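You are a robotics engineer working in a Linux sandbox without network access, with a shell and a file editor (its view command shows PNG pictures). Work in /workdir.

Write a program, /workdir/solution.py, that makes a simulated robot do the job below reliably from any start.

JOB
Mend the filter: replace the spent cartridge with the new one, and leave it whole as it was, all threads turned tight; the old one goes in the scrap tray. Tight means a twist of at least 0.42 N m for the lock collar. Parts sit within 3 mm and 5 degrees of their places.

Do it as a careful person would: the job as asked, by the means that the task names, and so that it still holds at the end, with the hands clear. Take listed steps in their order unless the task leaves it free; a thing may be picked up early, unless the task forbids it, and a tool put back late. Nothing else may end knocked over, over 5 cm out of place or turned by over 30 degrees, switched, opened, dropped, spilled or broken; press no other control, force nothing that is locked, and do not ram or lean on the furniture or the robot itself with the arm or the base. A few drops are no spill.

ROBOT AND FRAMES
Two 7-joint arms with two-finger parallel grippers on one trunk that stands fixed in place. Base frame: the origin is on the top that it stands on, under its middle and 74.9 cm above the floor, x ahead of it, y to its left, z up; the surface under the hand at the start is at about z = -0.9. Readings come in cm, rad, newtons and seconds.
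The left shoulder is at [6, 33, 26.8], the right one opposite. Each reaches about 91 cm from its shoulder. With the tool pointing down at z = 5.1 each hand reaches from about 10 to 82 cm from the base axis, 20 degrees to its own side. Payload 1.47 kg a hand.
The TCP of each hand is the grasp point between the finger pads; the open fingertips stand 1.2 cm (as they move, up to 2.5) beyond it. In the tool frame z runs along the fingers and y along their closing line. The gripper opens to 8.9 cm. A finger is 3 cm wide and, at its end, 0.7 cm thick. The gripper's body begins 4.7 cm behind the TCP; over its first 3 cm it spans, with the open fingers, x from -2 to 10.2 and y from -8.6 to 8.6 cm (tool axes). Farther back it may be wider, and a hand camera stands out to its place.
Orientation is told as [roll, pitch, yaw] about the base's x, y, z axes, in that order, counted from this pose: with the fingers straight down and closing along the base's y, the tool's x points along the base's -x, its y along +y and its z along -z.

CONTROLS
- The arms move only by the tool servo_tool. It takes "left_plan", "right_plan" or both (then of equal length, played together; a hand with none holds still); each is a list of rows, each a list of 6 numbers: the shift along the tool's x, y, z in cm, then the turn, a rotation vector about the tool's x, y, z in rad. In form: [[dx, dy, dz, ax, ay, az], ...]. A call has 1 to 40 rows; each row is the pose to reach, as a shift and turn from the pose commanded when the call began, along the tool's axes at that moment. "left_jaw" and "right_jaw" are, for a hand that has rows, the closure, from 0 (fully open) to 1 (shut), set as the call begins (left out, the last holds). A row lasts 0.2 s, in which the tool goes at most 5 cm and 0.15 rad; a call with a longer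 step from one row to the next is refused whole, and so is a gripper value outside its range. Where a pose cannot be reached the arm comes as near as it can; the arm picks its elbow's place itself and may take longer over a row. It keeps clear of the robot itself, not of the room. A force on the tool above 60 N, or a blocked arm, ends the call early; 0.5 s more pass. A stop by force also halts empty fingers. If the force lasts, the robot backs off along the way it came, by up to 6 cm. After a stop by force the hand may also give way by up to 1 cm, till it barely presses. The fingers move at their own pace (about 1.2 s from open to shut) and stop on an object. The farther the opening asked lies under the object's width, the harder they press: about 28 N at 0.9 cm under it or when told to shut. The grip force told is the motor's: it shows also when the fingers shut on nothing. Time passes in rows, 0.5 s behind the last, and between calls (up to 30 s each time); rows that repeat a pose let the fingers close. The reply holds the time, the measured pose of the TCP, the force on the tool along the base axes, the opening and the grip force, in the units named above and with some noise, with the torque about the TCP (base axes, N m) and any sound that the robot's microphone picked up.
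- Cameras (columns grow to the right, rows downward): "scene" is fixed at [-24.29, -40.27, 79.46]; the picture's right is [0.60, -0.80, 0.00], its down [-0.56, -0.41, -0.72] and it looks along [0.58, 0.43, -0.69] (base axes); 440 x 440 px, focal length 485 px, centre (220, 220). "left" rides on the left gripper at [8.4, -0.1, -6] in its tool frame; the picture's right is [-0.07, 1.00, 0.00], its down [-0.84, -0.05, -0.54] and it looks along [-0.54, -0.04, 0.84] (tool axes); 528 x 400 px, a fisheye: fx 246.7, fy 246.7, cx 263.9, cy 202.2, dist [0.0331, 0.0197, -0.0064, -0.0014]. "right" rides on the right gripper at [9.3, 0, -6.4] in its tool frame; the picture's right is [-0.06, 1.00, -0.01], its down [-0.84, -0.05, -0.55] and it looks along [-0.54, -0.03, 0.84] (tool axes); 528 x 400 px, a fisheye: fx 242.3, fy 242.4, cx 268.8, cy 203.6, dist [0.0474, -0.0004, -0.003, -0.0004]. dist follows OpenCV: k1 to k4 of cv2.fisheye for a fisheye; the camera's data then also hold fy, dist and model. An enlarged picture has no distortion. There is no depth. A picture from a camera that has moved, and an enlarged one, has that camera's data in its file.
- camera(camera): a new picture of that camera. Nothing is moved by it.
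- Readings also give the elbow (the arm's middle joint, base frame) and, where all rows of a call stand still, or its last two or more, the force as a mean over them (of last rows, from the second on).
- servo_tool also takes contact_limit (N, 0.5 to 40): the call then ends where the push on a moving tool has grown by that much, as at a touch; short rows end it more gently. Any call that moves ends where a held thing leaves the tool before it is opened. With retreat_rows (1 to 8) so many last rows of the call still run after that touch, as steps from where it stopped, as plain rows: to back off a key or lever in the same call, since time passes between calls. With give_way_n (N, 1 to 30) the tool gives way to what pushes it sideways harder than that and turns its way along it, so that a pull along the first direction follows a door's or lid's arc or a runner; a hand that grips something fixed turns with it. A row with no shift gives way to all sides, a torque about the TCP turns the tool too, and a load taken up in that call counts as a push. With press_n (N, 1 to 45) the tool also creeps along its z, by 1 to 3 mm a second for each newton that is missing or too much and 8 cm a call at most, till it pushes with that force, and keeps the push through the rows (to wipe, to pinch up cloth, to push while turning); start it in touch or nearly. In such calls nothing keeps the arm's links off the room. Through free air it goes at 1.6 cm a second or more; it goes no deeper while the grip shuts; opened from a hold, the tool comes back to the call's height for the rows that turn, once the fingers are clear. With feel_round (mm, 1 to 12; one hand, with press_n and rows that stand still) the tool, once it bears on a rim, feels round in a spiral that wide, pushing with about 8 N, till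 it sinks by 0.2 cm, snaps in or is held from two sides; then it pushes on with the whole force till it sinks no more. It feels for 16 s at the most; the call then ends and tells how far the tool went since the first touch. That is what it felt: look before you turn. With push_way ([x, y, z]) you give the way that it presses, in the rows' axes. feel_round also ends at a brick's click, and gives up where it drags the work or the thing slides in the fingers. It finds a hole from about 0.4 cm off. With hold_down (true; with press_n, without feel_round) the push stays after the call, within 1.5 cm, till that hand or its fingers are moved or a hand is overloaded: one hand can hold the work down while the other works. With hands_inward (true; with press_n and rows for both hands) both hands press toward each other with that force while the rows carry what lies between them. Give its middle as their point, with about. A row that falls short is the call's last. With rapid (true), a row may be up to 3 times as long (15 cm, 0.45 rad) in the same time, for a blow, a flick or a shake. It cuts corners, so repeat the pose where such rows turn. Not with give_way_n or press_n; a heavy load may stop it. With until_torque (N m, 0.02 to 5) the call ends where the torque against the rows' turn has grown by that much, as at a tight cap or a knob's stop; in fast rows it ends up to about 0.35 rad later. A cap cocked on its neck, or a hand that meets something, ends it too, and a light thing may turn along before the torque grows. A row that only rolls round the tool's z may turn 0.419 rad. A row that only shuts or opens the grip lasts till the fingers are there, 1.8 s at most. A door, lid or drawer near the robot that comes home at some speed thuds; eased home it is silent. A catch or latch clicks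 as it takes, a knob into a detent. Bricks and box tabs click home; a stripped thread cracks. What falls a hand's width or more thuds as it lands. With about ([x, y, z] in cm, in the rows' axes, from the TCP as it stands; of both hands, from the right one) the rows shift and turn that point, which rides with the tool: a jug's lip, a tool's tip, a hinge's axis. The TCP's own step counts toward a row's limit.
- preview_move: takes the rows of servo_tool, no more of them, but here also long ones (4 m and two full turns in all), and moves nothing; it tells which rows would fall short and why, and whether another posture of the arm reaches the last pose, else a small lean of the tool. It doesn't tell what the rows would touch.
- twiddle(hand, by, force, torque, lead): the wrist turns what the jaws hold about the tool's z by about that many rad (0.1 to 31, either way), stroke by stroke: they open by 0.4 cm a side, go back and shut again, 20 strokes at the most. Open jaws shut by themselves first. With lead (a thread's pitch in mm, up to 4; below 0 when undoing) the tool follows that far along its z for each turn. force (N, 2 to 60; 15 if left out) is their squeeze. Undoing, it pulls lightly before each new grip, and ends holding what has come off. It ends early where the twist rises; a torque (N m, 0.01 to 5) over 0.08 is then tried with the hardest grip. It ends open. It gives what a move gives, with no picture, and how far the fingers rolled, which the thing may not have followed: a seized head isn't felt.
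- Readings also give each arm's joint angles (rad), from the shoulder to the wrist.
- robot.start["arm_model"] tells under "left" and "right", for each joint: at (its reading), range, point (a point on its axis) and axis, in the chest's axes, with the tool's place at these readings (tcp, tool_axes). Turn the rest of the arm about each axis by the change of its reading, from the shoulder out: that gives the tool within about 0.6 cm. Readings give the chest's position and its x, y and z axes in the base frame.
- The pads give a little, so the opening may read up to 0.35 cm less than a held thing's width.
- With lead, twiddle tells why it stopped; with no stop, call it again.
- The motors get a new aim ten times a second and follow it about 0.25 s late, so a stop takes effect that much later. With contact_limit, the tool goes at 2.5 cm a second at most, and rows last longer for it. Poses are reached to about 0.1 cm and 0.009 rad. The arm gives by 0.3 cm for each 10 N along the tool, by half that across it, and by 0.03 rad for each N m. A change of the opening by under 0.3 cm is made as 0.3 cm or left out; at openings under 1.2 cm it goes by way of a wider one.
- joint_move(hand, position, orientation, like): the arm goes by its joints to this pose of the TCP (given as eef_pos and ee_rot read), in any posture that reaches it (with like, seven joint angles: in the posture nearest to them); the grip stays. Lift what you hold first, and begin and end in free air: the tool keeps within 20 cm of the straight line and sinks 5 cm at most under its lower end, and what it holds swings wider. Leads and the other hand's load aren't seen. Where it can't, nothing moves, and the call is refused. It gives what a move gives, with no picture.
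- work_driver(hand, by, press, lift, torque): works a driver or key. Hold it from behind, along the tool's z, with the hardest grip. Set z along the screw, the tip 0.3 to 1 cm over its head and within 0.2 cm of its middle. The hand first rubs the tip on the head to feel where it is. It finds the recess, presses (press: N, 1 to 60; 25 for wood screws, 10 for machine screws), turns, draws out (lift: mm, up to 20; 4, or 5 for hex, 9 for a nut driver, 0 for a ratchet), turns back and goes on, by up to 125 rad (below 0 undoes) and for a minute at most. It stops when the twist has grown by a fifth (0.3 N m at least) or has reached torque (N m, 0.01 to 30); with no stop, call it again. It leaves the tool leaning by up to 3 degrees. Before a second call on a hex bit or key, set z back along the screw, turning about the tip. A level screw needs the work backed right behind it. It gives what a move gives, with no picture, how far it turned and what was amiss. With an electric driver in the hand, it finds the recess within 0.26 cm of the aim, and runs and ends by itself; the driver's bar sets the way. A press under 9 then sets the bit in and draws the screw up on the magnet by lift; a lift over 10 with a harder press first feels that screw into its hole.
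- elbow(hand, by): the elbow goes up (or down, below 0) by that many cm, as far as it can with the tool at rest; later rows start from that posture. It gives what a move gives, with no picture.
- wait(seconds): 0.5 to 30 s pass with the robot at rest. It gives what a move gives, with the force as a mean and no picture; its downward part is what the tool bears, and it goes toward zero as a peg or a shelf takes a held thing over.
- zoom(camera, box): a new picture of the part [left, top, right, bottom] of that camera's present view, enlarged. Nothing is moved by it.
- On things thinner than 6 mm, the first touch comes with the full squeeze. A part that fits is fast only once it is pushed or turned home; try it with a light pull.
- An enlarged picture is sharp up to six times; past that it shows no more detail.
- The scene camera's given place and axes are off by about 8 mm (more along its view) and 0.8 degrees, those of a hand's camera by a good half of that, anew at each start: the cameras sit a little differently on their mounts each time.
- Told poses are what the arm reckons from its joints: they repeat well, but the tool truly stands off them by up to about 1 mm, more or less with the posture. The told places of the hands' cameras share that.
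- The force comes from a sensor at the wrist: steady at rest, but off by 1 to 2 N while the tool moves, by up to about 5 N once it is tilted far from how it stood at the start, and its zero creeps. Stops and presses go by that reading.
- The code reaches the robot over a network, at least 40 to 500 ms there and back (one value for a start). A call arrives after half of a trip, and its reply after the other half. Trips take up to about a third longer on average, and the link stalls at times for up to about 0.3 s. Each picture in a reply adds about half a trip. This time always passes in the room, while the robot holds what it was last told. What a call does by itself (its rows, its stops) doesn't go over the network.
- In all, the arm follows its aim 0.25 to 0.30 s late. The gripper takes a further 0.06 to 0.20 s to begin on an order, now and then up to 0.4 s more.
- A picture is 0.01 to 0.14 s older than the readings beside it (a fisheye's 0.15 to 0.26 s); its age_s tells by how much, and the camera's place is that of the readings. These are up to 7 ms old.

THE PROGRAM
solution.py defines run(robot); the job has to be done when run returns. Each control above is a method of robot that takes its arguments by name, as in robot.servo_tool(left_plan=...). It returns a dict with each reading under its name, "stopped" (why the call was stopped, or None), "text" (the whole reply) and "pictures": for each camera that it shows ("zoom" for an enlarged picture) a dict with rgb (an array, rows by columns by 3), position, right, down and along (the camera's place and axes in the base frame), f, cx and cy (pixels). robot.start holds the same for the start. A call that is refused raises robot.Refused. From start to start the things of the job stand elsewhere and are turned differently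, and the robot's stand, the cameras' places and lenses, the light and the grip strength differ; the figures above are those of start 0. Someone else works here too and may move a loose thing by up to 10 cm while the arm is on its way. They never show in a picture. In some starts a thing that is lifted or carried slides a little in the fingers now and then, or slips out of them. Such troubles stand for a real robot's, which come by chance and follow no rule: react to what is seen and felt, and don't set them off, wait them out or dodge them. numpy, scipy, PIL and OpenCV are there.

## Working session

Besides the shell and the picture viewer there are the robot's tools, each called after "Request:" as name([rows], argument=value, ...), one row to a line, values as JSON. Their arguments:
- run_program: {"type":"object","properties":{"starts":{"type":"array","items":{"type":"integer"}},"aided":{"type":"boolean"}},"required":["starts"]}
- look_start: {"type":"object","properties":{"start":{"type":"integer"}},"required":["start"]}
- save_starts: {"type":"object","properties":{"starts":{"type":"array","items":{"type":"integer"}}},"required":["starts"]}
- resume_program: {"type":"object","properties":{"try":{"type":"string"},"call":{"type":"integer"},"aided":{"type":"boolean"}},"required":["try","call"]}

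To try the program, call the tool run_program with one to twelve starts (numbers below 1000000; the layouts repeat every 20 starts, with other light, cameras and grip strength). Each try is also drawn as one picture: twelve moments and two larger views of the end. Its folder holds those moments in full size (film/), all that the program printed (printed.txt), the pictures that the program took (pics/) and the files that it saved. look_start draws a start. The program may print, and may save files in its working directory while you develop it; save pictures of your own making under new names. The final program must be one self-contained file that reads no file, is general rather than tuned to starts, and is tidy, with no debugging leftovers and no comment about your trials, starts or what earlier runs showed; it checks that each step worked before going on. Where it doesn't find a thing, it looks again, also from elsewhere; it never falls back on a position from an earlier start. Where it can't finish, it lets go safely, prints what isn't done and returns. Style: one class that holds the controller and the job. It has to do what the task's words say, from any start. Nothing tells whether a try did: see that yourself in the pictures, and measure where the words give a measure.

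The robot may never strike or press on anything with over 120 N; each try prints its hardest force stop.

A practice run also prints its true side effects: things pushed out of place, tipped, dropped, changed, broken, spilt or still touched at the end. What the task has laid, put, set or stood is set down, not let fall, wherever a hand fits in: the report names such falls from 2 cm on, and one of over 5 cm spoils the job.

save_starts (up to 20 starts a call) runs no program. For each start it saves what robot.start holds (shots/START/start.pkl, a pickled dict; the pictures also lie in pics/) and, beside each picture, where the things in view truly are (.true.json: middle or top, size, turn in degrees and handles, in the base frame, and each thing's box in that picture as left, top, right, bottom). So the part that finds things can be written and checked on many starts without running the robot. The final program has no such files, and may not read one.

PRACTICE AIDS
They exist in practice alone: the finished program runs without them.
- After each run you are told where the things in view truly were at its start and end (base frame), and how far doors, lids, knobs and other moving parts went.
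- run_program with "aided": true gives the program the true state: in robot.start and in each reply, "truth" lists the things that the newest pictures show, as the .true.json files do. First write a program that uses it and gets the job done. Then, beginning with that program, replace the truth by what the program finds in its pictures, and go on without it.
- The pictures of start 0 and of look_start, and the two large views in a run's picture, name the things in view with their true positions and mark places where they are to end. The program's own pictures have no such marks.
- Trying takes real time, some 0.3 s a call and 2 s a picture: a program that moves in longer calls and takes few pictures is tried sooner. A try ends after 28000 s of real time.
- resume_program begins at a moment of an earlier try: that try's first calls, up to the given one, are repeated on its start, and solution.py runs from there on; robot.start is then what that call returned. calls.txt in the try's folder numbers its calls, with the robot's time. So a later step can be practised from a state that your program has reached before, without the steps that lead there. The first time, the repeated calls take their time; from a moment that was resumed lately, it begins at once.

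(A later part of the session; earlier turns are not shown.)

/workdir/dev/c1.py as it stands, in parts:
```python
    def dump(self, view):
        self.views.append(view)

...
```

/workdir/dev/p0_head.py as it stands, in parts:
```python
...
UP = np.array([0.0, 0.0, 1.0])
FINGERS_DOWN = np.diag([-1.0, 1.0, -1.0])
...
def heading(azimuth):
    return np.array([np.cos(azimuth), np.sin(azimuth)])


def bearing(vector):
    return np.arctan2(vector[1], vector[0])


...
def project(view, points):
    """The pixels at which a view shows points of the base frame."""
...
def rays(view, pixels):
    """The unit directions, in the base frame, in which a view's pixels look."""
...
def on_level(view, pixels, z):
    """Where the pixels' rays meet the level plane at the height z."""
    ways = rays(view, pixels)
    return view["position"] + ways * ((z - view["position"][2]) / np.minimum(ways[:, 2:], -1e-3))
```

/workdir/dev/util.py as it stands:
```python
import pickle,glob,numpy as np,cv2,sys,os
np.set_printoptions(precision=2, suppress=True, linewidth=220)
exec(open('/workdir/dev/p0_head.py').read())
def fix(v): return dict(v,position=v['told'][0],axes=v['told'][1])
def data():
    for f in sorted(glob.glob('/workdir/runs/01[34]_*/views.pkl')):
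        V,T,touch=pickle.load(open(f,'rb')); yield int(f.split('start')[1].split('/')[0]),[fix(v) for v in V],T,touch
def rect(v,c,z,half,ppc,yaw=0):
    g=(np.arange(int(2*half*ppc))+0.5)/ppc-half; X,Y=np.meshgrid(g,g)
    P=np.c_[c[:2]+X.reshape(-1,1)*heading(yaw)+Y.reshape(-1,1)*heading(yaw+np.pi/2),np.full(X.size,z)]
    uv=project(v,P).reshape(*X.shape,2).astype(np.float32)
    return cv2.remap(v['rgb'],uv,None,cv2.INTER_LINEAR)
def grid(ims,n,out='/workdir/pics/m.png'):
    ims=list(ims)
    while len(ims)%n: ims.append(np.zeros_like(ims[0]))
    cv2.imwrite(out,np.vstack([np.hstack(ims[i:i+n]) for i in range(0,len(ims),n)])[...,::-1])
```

View /workdir/pics/m.png

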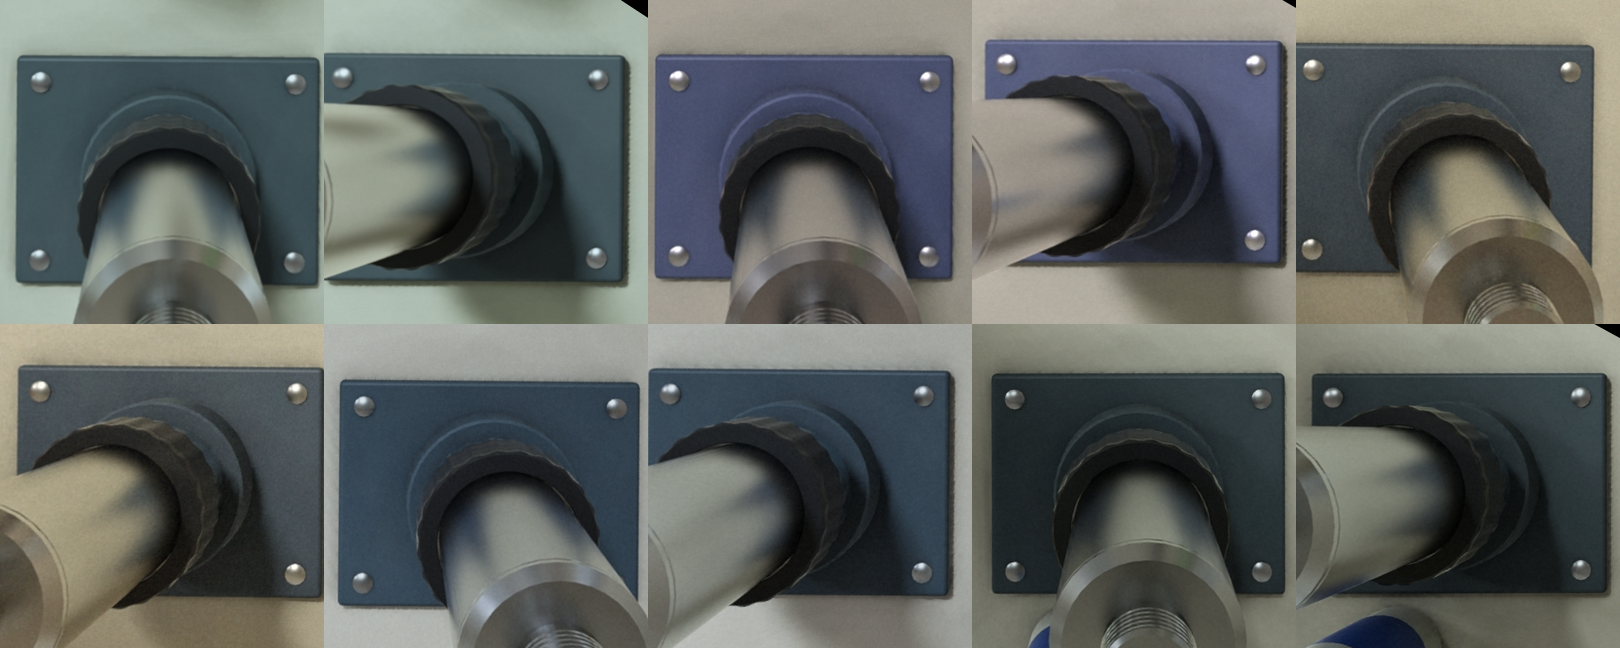

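```bash
cd /workdir
cat > dev/p0b_vision.py <<'E'
RIVETS = np.array([[5.05, 3.55], [-5.05, 3.55], [-5.05, -3.55], [5.05, -3.55]])
RIVET_HEIGHT = 0.65
FILTER_HEIGHT = 15.4


def tones(view):
    """Redness, blueness and lightness of each pixel, as logarithms against the table's colour."""
    light = np.log(cv2.GaussianBlur(view["rgb"].astype(np.float32), (0, 0), 0.7) + 8.0)
    level = light.min(axis=2)
    low, high = np.percentile(level, [65, 90])
    light -= np.median(light[(level >= low) & (level <= high)], axis=0)
    return light[..., 0] - light[..., 1], light[..., 2] - light[..., 1], light.mean(axis=2)


def plan_grid(middle, reach, step):
    """The [x, y] of the cells of a square plan."""
    ticks = np.arange(-reach, reach + step / 2, step)
    return np.dstack(np.meshgrid(ticks, ticks)) + middle[:2]


def from_above(view, image, cells, z):
    """What an image of the view holds for the cells of a plan at the height z; zero outside of it."""
    flat = cells.reshape(-1, 2)
    pixels = project(view, np.c_[flat, np.full(len(flat), z)]).reshape(cells.shape).astype(np.float32)
    return cv2.remap(image.astype(np.float32), pixels, None, cv2.INTER_LINEAR)


def disc(radius):
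    return cv2.getStructuringElement(cv2.MORPH_ELLIPSE, (2 * radius + 1, 2 * radius + 1))


def peaks(score, apart, least):
    """Index arrays of the local maxima of a score, best first."""
    rows, columns = np.nonzero((score == ndimage.maximum_filter(score, 2 * apart + 1)) & (score > least))
    kept = []
    for index in np.argsort(-score[rows, columns]):
        if all(np.hypot(rows[index] - rows[other], columns[index] - columns[other]) > apart for other in kept):
            kept.append(index)
    return rows[kept], columns[kept]


def matched_points(views):
    """Points in space, from the features that two successive views share."""
    sift = cv2.SIFT_create(contrastThreshold=0.02)
    features = [sift.detectAndCompute(cv2.cvtColor(view["rgb"], cv2.COLOR_RGB2GRAY), None) for view in views]
    points = []
    for one, two, (keys1, marks1), (keys2, marks2) in zip(views, views[1:], features, features[1:]):
        if min(len(keys1), len(keys2)) < 2:
            continue
        for best, second in cv2.BFMatcher().knnMatch(marks1, marks2, k=2):
            if best.distance < 0.85 * second.distance:
                ways = np.c_[rays(one, keys1[best.queryIdx].pt)[0], -rays(two, keys2[best.trainIdx].pt)[0]]
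                base = two["position"] - one["position"]
                depths = np.linalg.lstsq(ways, base, rcond=None)[0]
                if np.linalg.norm(ways @ depths - base) < 0.8 and 15.0 < depths.min() < 100.0:
                    points.append(one["position"] + depths[0] * ways[:, 0])
    return np.reshape(points, (-1, 3))


def find_leaflet(views):
    """The leaning face of the leaflet: a point on it, its normal, its level direction and half its width."""
    points = matched_points(views)
    points = points[(points[:, 2] > 0.0) & (points[:, 2] < 32.0)]
    chance, face = np.random.default_rng(0), points[:0]
    for _ in range(1500 if len(points) >= 3 else 0):
        first, second, third = points[chance.choice(len(points), 3, replace=False)]
        normal = np.cross(second - first, third - first)
        normal /= max(np.linalg.norm(normal), 1e-9)
        if 0.25 < abs(normal[2]) < 0.8:
            near = points[np.abs((points - first) @ normal) < 0.6]
            face = near if len(near) > len(face) else face
    if len(face) < 20:
        return None
    normal = np.linalg.svd(face - face.mean(axis=0))[2][2]
    normal *= np.sign(normal[2])
    level = np.cross(UP, normal) / np.linalg.norm(normal[:2])
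    low, high = np.percentile((face - face.mean(axis=0)) @ level, [2, 98])
    return {"point": face.mean(axis=0) + level * (low + high) / 2, "normal": normal, "level": level,
            "half": max(46.0 - (high - low) / 2, (high - low) / 2 + 4.0), "n": len(face)}


def find_plates(views):
    """The places that may be the filter's dark blue plate, likeliest first."""
    cells = plan_grid(np.array([35.0, 0.0]), 45.0, 0.5)
    dark, seen = np.zeros(cells.shape[:2]), np.full(cells.shape[:2], 0.5)
    for view in views:
        red, blue, light = tones(view)
        dark += from_above(view, (light < -0.4) * np.clip((blue - red + 0.1) / 0.3, 0.0, 1.0), cells, 0.0)
        seen += from_above(view, np.ones_like(light), cells, 0.0)
    score = cv2.filter2D(dark / seen, -1, disc(14) / disc(14).sum())
    return cells[peaks(score, 14, 0.15)]


def find_tray(views, table):
    """The red tray's middle, the direction of one side and its half sizes; None if no view shows it whole."""
    found = []
    for view in views:
        mask = cv2.morphologyEx((tones(view)[0] > 0.45).astype(np.uint8), cv2.MORPH_OPEN, disc(2))
        for outline in cv2.findContours(mask, cv2.RETR_EXTERNAL, cv2.CHAIN_APPROX_NONE)[0]:
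            rim = on_level(view, outline[:, 0], table + 2.6)[:, :2].astype(np.float32)
            middle, size, angle = cv2.minAreaRect(rim)
            if 9.0 < min(size) and max(size) < 18.0 and cv2.contourArea(rim) > 0.7 * size[0] * size[1]:
                slant = np.linalg.norm(middle - view["position"][:2]) / (view["position"][2] - table)
                found.append((slant, {"middle": np.array(middle), "turn": np.radians(angle), "half": np.array(size) / 2}))
    return min(found, key=lambda pair: pair[0])[1] if found else None


def find_rivets(view, near):
    """The pixels of the small bright discs on dark ground around a place on the table."""
    cells = plan_grid(near, 9.5, 0.05)
    light = from_above(view, tones(view)[2], cells, 0.0)
    bright = np.clip(cv2.morphologyEx(light, cv2.MORPH_TOPHAT, disc(11)) / 0.3 - 0.3, 0.0, 1.0)
    core = np.pad(disc(8), 6).astype(np.float32)
    ring = disc(14) - np.pad(disc(9), 5).astype(np.float32)
    score = cv2.GaussianBlur(cv2.filter2D(bright, -1, core / core.sum() - 1.5 * ring / ring.sum()), (0, 0), 1.0)
    places = cells[peaks(score, 20, 0.45)]
    return project(view, np.c_[places, np.zeros(len(places))])


def rivet_places(x, y, table, turn, scale):
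    flat = [x, y] + scale * RIVETS @ [heading(turn), heading(turn + np.pi / 2)]
    return np.c_[flat, np.full(4, table + scale * RIVET_HEIGHT)]


def match_rivets(views, near):
    """A rough [x, y, table, turn, scale] of the plate, and (view, rivet's number, pixel) of each rivet seen."""
    spots = [(view, pixel) for view in views for pixel in find_rivets(view, near)]
    if len(spots) < 3:
        return None, []
    places = np.array([on_level(view, pixel, 0.0)[0, :2] for view, pixel in spots])
    middles = plan_grid(near, 3.0, 0.4).reshape(-1, 2)
    best, plate = -1.0, None
    for turn in np.arange(0.0, np.pi, 0.05):
        for scale in (0.88, 0.94, 1.0, 1.06, 1.12):
            corners = middles[:, None] + rivet_places(0, 0, 0, turn, scale)[:, :2]
            score = np.exp(-((corners[:, :, None] - places) ** 2).sum(axis=3)).sum(axis=(1, 2))
            if score.max() > best:
                best, plate = score.max(), np.r_[middles[score.argmax()], -RIVET_HEIGHT, turn, scale]
    gaps = np.linalg.norm(places[:, None] - rivet_places(*plate)[:, :2], axis=2)
    return plate, [(view, gap.argmin(), pixel) for (view, pixel), gap in zip(spots, gaps) if gap.min() < 1.6]


def corrected(view, error):
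    """The view with the camera shifted and turned on its mount by an error in the tool's axes."""
    (place, axes), tool = view["told"], view["tool"][1]
    return dict(view, position=place + tool @ error[:3], axes=Rotation.from_rotvec(tool @ error[3:]).as_matrix() @ axes)


def fit_plate(plate, sightings, top=None):
    """Fits the plate and the camera's mount error to the rivets seen, and to the filter's top if it was felt."""
    def misses(values):
        corners = rivet_places(*values[:5])
        return np.array([(on_level(corrected(view, values[5:]), pixel, corners[0, 2])[0] - corners[number])[:2]
                         for view, number, pixel in sightings])

    def residuals(values):
        felt = 0.0 if top is None else (values[2] + FILTER_HEIGHT * values[4] - top) / 0.03
        soft = np.arcsinh(misses(values).ravel() / 0.05)
        return np.r_[soft, values[5:8] / 0.4, values[8:] / 0.008, felt]

    values = optimize.least_squares(residuals, np.r_[plate, np.zeros(6)], x_scale=[1, 1, 1, .1, .1, 1, 1, 1, .02, .02, .02]).x
    return values[:5], values[5:], int((np.linalg.norm(misses(values), axis=1) < 0.2).sum())


E
cat > dev/t1.py <<'E'
exec(open('/workdir/dev/util.py').read()); exec(open('/workdir/dev/p0b_vision.py').read())
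import time
out={}
for s,V,T,touch in data():
    t0=time.time()
    c=np.array(T['lock collar']['centre']); z0=T['new cartridge']['foot_top_z'][0];k=(T['filter bowl']['foot_top_z'][1]-z0)/15.4
    L=find_leaflet(V[:3]); l=T['leaflet']; d=heading(np.radians(l['yaw']+90))
    ls=None if L is None else (L['n'],np.r_[np.degrees(bearing(-L['normal']))-l['yaw']-90,L['normal'][2],(np.r_[l['centre'][:2]-d*l['size'][1]/2,z0]-L['point'])@L['normal'],L['half']-abs((l['centre']-L['point'])@L['level'])-l['size'][0]/2].round(1))
    P=find_plates(V[:3]); e=np.linalg.norm(P-c[:2],axis=1)
    tr=find_tray(V[:3],z0)
    plate,S=match_rivets(V[3:9],P[e.argmin()])
    p1,m1,n1=fit_plate(plate,S); p,m,n=fit_plate(plate,S,touch[0][2]-2.45)
    out[s]=(p,m)
    print(s,'L',*ls,'P',e.argmin(),len(e),e.min().round(1),'T',np.linalg.norm(tr['middle']-T['scrap tray']['centre'][:2]).round(1),'|',len(S),n,(p[[0,1,2,4]]-[*c[:2],z0,k]),round(p1[2]+15.4*p1[4]-z0-15.4*k,2),m[:3])
pickle.dump(out,open('/workdir/dev/cal.pkl','wb')); print(time.time()-t0)
E
python3 dev/t1.py
```

```text
20 L 269 [ 0.1  0.5 -0.   5.4] P 1 6 0.6 T 0.5 | 17 15 [ 0.05  0.14  0.12 -0.01] -0.24 [0.16 0.26 0.33]
21 L 269 [-0.4  0.5  1.3  5.6] P 1 7 1.7 T 1.1 | 14 14 [ 0.1  -0.02  0.11 -0.  ] -0.01 [ 0.62 -0.15 -0.37]
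22 L 168 [-0.4  0.5  0.5  5.8] P 1 6 0.8 T 0.6 | 17 16 [ 0.05  0.08  0.18 -0.01] -0.37 [ 0.18 -0.2  -0.82]
23 L 166 [-0.3  0.5 -0.   4.8] P 1 3 0.6 T 0.7 | 17 17 [-0.02  0.07  0.1  -0.01] -0.23 [ 0.37 -0.01  0.14]
24 L 258 [1.6 0.5 0.2 2.9] P 1 6 0.4 T 0.1 | 16 14 [-0.04  0.05  0.11 -0.01] -0.31 [ 0.36 -0.11 -0.04]
25 L 224 [-0.5  0.5 -0.5  3. ] P 1 6 0.4 T 0.5 | 17 16 [-0.02 -0.03  0.14 -0.01] -0.07 [ 0.07  0.37 -0.19]
26 L 122 [ 1.   0.5 -0.4  5.9] P 1 6 1.2 T 1.2 | 15 15 [ 0.05  0.03  0.13 -0.01] -0.01 [0.48 0.75 0.11]
27 L 245 [ 0.7  0.5 -0.6  8. ] P 1 8 0.3 T 0.4 | 16 16 [-0.15  0.03  0.14 -0.01] 0.41 [-0.02  0.17  0.36]
28 L 188 [ 1.   0.5 -1.5  2.4] P 1 6 0.9 T 0.9 | 16 16 [-0.01  0.11  0.25 -0.01] 0.08 [-0.46 -0.33  0.8 ]
29 L 169 [1.5 0.5 1.  4. ] P 1 6 0.8 T 0.6 | 16 15 [ 0.04  0.12  0.18 -0.01] -0.75 [ 0.53 -0.22 -0.1 ]
30 L 176 [1.3 0.5 0.5 3.4] P 1 5 1.5 T 0.9 | 16 15 [-0.    0.11  0.19 -0.01] 0.46 [0.41 0.19 0.47]
31 L 160 [ 0.2  0.5 -0.9  5.8] P 1 5 0.2 T 0.5 | 18 16 [-0.09 -0.    0.14 -0.01] -0.09 [-0.1   0.16  0.11]
32 L 146 [ 1.5  0.5 -0.1  4.2] P 2 8 0.4 T 0.4 | 16 16 [-0.08  0.02  0.17 -0.01] 0.06 [ 0.26 -0.09  0.27]
33 L 104 [ 1.1  0.5 -0.4  8.6] P 1 5 0.8 T 0.2 | 15 13 [ 0.06  0.11  0.21 -0.01] -0.18 [-0.09 -0.03 -0.06]
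34 L 95 [-0.5  0.5 -1.2  2.6] P 1 3 0.2 T 0.5 | 12 11 [-0.03  0.    0.2  -0.02] -0.61 [-0.27 -0.02 -0.07]
35 L 204 [ 0.3  0.5 -0.9  2.9] P 1 7 0.5 T 0.2 | 17 17 [-0.06 -0.02  0.05 -0.  ] -0.21 [-0.22  0.15  0.22]
36 L 81 [-0.6  0.5  0.1  6.3] P 1 7 1.4 T 1.0 | 18 17 [-0.12  0.03  0.2  -0.01] -0.1 [ 0.1  -0.04 -0.69]
37 L 171 [ 0.4  0.5 -0.5  4.2] P 1 6 0.8 T 1.0 | 14 12 [-0.06  0.06  0.13 -0.01] -0.81 [-0.17  0.68 -0.17]
38 L 192 [-0.1  0.5 -1.6  8.6] P 1 9 1.4 T 1.1 | 16 15 [-0.    0.02  0.09 -0.01] -0.06 [-0.42 -0.09  0.24]
39 L 274 [1.7 0.5 0.9 4.3] P 1 5 0.9 T 1.0 | 16 15 [-0.15  0.02  0.04 -0.01] -0.03 [ 0.72  0.19 -0.01]
0.9747743606567383
```

```bash
cd /workdir; sed -i 's/5\.05/5.0/g; s/3\.55/3.5/g' dev/p0b_vision.py; python3 dev/t1.py | sed 's/.*|//' | awk '{print}' | cut -c1-36 | paste - - - -
python3 - <<'E'
exec(open('/workdir/dev/util.py').read()); exec(open('/workdir/dev/p0b_vision.py').read())
import json
cal=pickle.load(open('dev/cal.pkl','rb'))
ims=[];prof=[]
H=np.arange(0,7,0.05)
for s,V,T,_ in data():
    p,m=cal[s]; v=corrected(V[9],m); n=np.array(T['new cartridge']['centre']); k=p[4]
    a=bearing(v['position']-n); red,blue,light=tones(v)
    P=np.array([[*(n[:2]+1.85*k*heading(a)),p[2]+h*k] for h in H]); uv=project(v,P).round().astype(int)
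    e=(blue-red)[uv[:,1],uv[:,0]]; mid=np.median(e[50:80]); on=H[e>(mid+0.1)/2]
    print(s,'%.2f %.2f %.2f'%(mid,np.median(blue[uv[50:80,1],uv[50:80,0]]),np.median(light[uv[50:80,1],uv[50:80,0]])),on[[0,-1]],end=' | ')
    if s in (24,27,36): ims+=[cv2.resize(v['rgb'],(264,264)),cv2.resize(np.dstack([np.clip((blue-red)*250,0,255)]*3).astype(np.uint8),(264,264))]
for f in ('007_start5/pics/232','008_start5/pics/248','008_start5/pics/270'):
    v={'rgb':cv2.imread(f'runs/{f}_zoom.png')[...,::-1]}; red,blue,light=tones(v)
    ims+=[cv2.resize(v['rgb'],(264,264)),cv2.resize(np.clip(np.dstack([(red-blue)*250,-red*400,0*red]),0,255).astype(np.uint8),(264,264))]
    print(); print(f,[(y,*np.round([red[y,x],blue[y,x],light[y,x]],2).astype(float).round(2).tolist()) for x,y in ({'232':[(285,290),(290,360),(292,392),(292,430),(295,460)],'248':[(270,200),(280,275),(280,330),(280,400),(290,480)],'270':[(280,180),(280,250),(280,330),(280,480)]}[f[-3:]])])
grid(ims,6)
E
```

```text
 17 15 [ 0.04  0.14 -0.06  0.  ] -0.	 14 14 [ 0.1  -0.02 -0.02  0.01] 0.1	 17 16 [ 0.04  0.08  0.04 -0.  ] -0.	 17 17 [-0.03  0.08 -0.02 -0.  ] -0.
 16 14 [-0.04  0.05 -0.07 -0.  ] -0.	 17 16 [-0.03 -0.02  0.01 -0.  ] 0.1	 15 15 [0.04 0.03 0.01 0.  ] 0.14 [0	 16 16 [-0.15  0.03 -0.03  0.  ] 0.5
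 16 16 [-0.01  0.12  0.14 -0.01] 0.2	 16 15 [ 0.04  0.12 -0.01  0.  ] -0.	 16 15 [-0.    0.11  0.01 -0.  ] 0.6	 18 16 [-0.09  0.01  0.   -0.  ] 0.0
 16 16 [-0.09  0.03  0.05 -0.  ] 0.2	 15 13 [0.06 0.11 0.05 0.  ] -0.03 [	 12 11 [-0.03  0.    0.03 -0.01] -0.	 17 17 [-0.06 -0.02 -0.12  0.01] -0.
 18 17 [-0.12  0.03  0.05 -0.  ] 0.0	 14 12 [-0.06  0.06 -0.05  0.  ] -0.	 16 16 [-0.01  0.03  0.   -0.  ] 0.1	 16 15 [-0.16  0.01 -0.12  0.  ] 0.1
0.9422523975372314			
20 0.51 0.33 -0.92 [1.8 5.1] | 21 0.66 0.46 -0.79 [1.4  4.75] | 22 0.43 0.27 -0.85 [1.85 5.05] | 23 0.68 0.48 -0.70 [1.55 4.9 ] | 24 0.63 0.39 -0.85 [1.75 5.05] | 25 0.59 0.38 -1.01 [1.55 4.95] | 26 0.59 0.34 -0.80 [1.65 5.05] | 27 0.74 0.52 -1.04 [1.75 5.1 ] | 28 0.55 0.30 -0.87 [1.8  5.15] | 29 0.47 0.29 -0.89 [1.65 5.05] | 30 0.73 0.42 -0.97 [1.5  4.85] | 31 0.65 0.45 -1.13 [2.   5.35] | 32 0.78 0.42 -1.04 [1.55 4.95] | 33 0.55 0.32 -1.12 [1.75 5.  ] | 34 0.60 0.31 -1.29 [1.85 5.25] | 35 0.50 0.29 -0.71 [1.65 5.  ] | 36 0.62 0.41 -0.83 [1.8 5.1] | 37 0.56 0.35 -1.17 [1.7  5.05] | 38 0.56 0.40 -1.16 [1.65 5.  ] | 39 0.80 0.47 -1.10 [1.7  5.05] | 
007_start5/pics/232 [(290, 0.2, -0.25, -1.54), (360, 0.32, -0.47, -1.15), (392, -0.53, -0.05, -1.17), (430, 0.01, -0.02, -0.78), (460, -0.57, -0.07, -1.16)]

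008_start5/pics/248 [(200, 0.24, -0.29, -0.59), (275, -0.48, -0.04, -1.04), (330, 0.0, 0.01, -0.67), (400, -0.51, -0.06, -1.07), (480, -0.5, 0.0, -1.47)]

008_start5/pics/270 [(180, 0.33, -0.47, -1.08), (250, 0.21, -0.26, -1.46), (330, 0.32, -0.43, -1.02), (480, 0.34, -0.46, -1.26)]
```

View /workdir/pics/m.png

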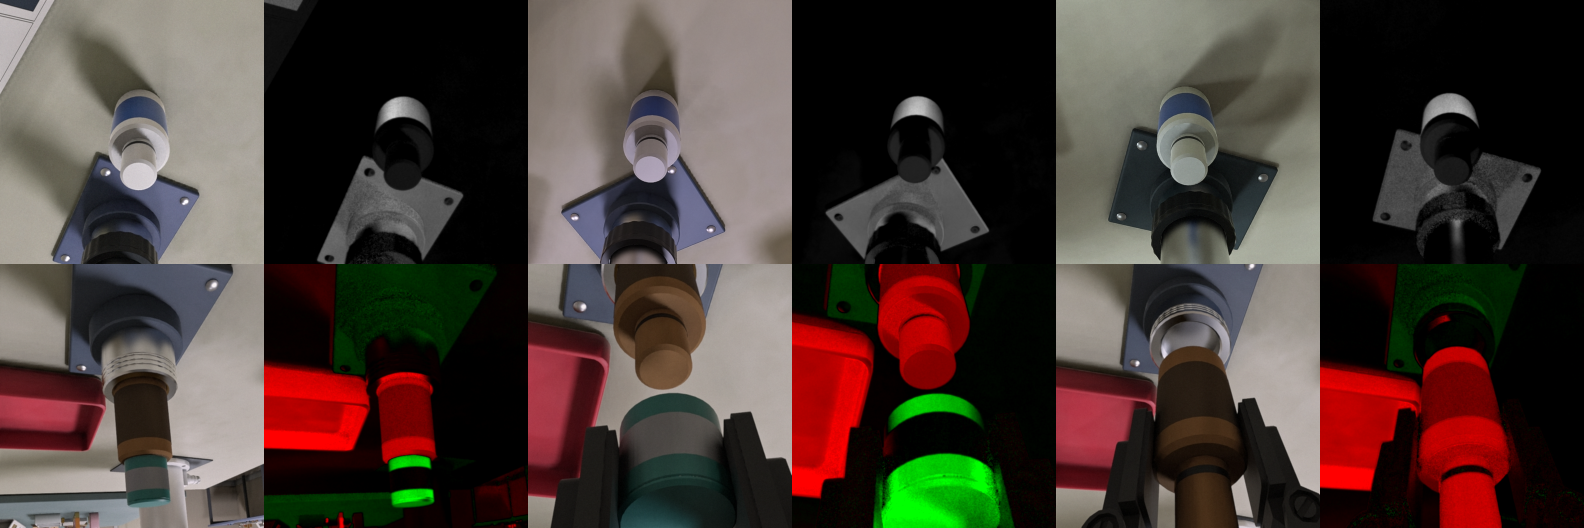

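```bash
cd /workdir
python3 - <<'E'
exec(open('/workdir/dev/util.py').read())
M=[]
for s in range(20):
    d=pickle.load(open(f'shots/{s}/start.pkl','rb')); c=d['pictures']['right']
    M.append([*((c['position']-d['right_eef_pos'])@FINGERS_DOWN),np.degrees(np.arctan2(c['along'][0],-c['along'][2])),c['f']])
for s,V,T,_ in data():
    v=V[0]; a=v['tool'][1].T@v['axes'][:,2]; M.append([*((v['position']-v['tool'][0])@v['tool'][1]),np.degrees(np.arctan2(-a[0],a[2])),v['f']])
M=np.array(M); print(M.min(0),M.max(0)); h=-M[:,0]*.766-M[:,2]*.643; print('cam height rel TCP',np.sort(h))
A=pickle.load(open('shots/5/start.pkl','rb'))['arm_model']['right']
def fk(q):
    P=np.array(A['point']+[A['tcp']]); X=np.array(A['axis'])
    for i in range(7):
        R=Rotation.from_rotvec(X[i]*(q[i]-A['at'][i])).as_matrix()
        P[i+1:]=(P[i+1:]-P[i])@R.T+P[i]; X[i+1:]=X[i+1:]@R.T
    return P+[0,0,26.8]
for q in ([0.319, 0.0, 0.595, 2.766, 2.663, 0.518, 0.223],[0.237, 0.052, 0.517, 2.73, 2.007, 0.641, 0.429],[0.178, 0.284, 0.4, 2.431, 1.037, 0.915, 0.59],[-0.38, -0.48, 1.635, 2.752, 3.053, 0.426, 0.693]): print(fk(q)[[3,4,6,7]].round(1).tolist())
ims=[]
for s in (2,13,0):
    c=pickle.load(open(f'shots/{s}/start.pkl','rb'))['pictures']['scene']; c['axes']=np.c_[c['right'],c['down'],c['along']]; im=c['rgb'].copy()
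    for x in (-5,0,5,10):
        for z in (0,10,20,30):
            cv2.circle(im,tuple(project(c,[x,0,z])[0].astype(int).tolist()),2,(255,0,0) if x==0 else (0,255,0),-1)
    ims.append(im[100:,(0 if s==0 else 220):][:,:220])
grid(ims,3)
E
```

```text
[  8.37  -0.57  -6.69  26.06 224.5 ] [  9.56   0.57  -6.04  35.66 252.6 ]
cam height rel TCP [-3.16 -3.1  -3.1  -3.05 -3.04 -3.02 -3.   -3.   -2.99 -2.98 -2.97 -2.96 -2.94 -2.94 -2.93 -2.93 -2.91 -2.89 -2.88 -2.87 -2.78 -2.76 -2.74 -2.72 -2.7  -2.63 -2.61 -2.61 -2.57 -2.5  -2.49 -2.46 -2.41 -2.39 -2.39 -2.39
 -2.38 -2.35 -2.33 -2.32]
[[9.2, -28.8, 56.1], [21.3, -13.2, 27.1], [23.7, -11.3, 15.2], [27.7, -0.6, 5.5]]
[[11.3, -29.1, 55.8], [25.0, -15.2, 26.6], [28.1, -12.2, 15.1], [28.1, -0.7, 5.4]]
[[18.3, -28.7, 53.6], [35.1, -14.5, 26.2], [36.2, -9.3, 15.1], [28.9, -0.5, 5.5]]
[[-4.9, -23.0, 52.6], [13.8, -8.8, 26.5], [19.8, -9.2, 15.8], [27.2, -0.5, 6.1]]
```

View /workdir/pics/m.png

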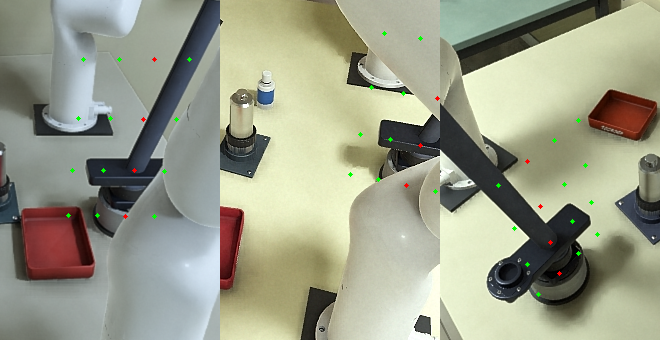

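```bash
cd /workdir; ls; ls dev; cat dev/p0_head.py
```

```text
dev
mont.py
pics
runs
shots
solution.py
start0
base.py
c1.py
cal.pkl
e1.py
e2.py
e3.py
e4.py
e5.py
e6.py
e7.py
e8.py
p0_head.py
p0b_vision.py
p1_arm.py
t1.py
util.py
"""Replaces the cartridge of the shower filter.

Lengths are in cm and angles in rad. A hand's pose is the vector [x, y, z, azimuth, lean]: the camera's
side of the hand faces the azimuth, and the wrist leans that way from upright by the lean. The filter's
measures are those of a filter with a collar 6 cm wide; the size of the real one is measured.
"""
import cv2
import numpy as np
from scipy import ndimage, optimize
from scipy.spatial.transform import Rotation

UP = np.array([0.0, 0.0, 1.0])
FINGERS_DOWN = np.diag([-1.0, 1.0, -1.0])
SHOULDER = {"left": np.array([6.0, 33.0]), "right": np.array([6.0, -33.0])}
SIDE = {"left": 1.0, "right": -1.0}
FULL_GAP = 8.9
MAX_ROWS = 40
HIGH = 38.0


def heading(azimuth):
    return np.array([np.cos(azimuth), np.sin(azimuth)])


def bearing(vector):
    return np.arctan2(vector[1], vector[0])


def nearest_turn(angle, near):
    """The angle, changed by whole turns to lie nearest to another."""
    return near + (angle - near + np.pi) % (2 * np.pi) - np.pi


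def axes_of(pose):
    """The tool's axes, as columns, at a pose."""
    return Rotation.from_euler("yz", [-pose[4], pose[3] - np.pi]).as_matrix() @ FINGERS_DOWN


def raised(pose, by):
    return pose + np.array([0.0, 0.0, by, 0.0, 0.0])


def line(start, end, step, turn=0.135):
    """Evenly spaced poses that lead from one pose to another."""
    way = end - start
    count = max(1, int(np.ceil(max(np.linalg.norm(way[:3]) / step, np.linalg.norm(way[3:]) / turn))))
    return list(np.linspace(start, end, count + 1)[1:])


def project(view, points):
    """The pixels at which a view shows points of the base frame."""
    local = (np.atleast_2d(points) - view["position"]) @ view["axes"]
    if view.get("model") == "fisheye":
        radius = np.maximum(np.hypot(local[:, 0], local[:, 1]), 1e-9)
        angle = np.minimum(np.arctan2(radius, local[:, 2]), 1.5)
        gain = angle * np.polyval([*view["dist"][::-1], 1.0], angle ** 2) / radius
    else:
        gain = 1.0 / np.maximum(local[:, 2], 0.1)
    return local[:, :2] * gain[:, None] * [view["f"], view.get("fy", view["f"])] + [view["cx"], view["cy"]]


def rays(view, pixels):
    """The unit directions, in the base frame, in which a view's pixels look."""
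    flat = (np.atleast_2d(pixels) - [view["cx"], view["cy"]]) / [view["f"], view.get("fy", view["f"])]
    radius = np.maximum(np.linalg.norm(flat, axis=1), 1e-9)
    angle = np.arctan(radius)
    if view.get("model") == "fisheye":
        for _ in range(8):
            angle = radius / np.polyval([*view["dist"][::-1], 1.0], angle ** 2)
    return np.c_[flat * (np.sin(angle) / radius)[:, None], np.cos(angle)] @ view["axes"].T


def on_level(view, pixels, z):
    """Where the pixels' rays meet the level plane at the height z."""
    ways = rays(view, pixels)
    return view["position"] + ways * ((z - view["position"][2]) / np.minimum(ways[:, 2:], -1e-3))
```

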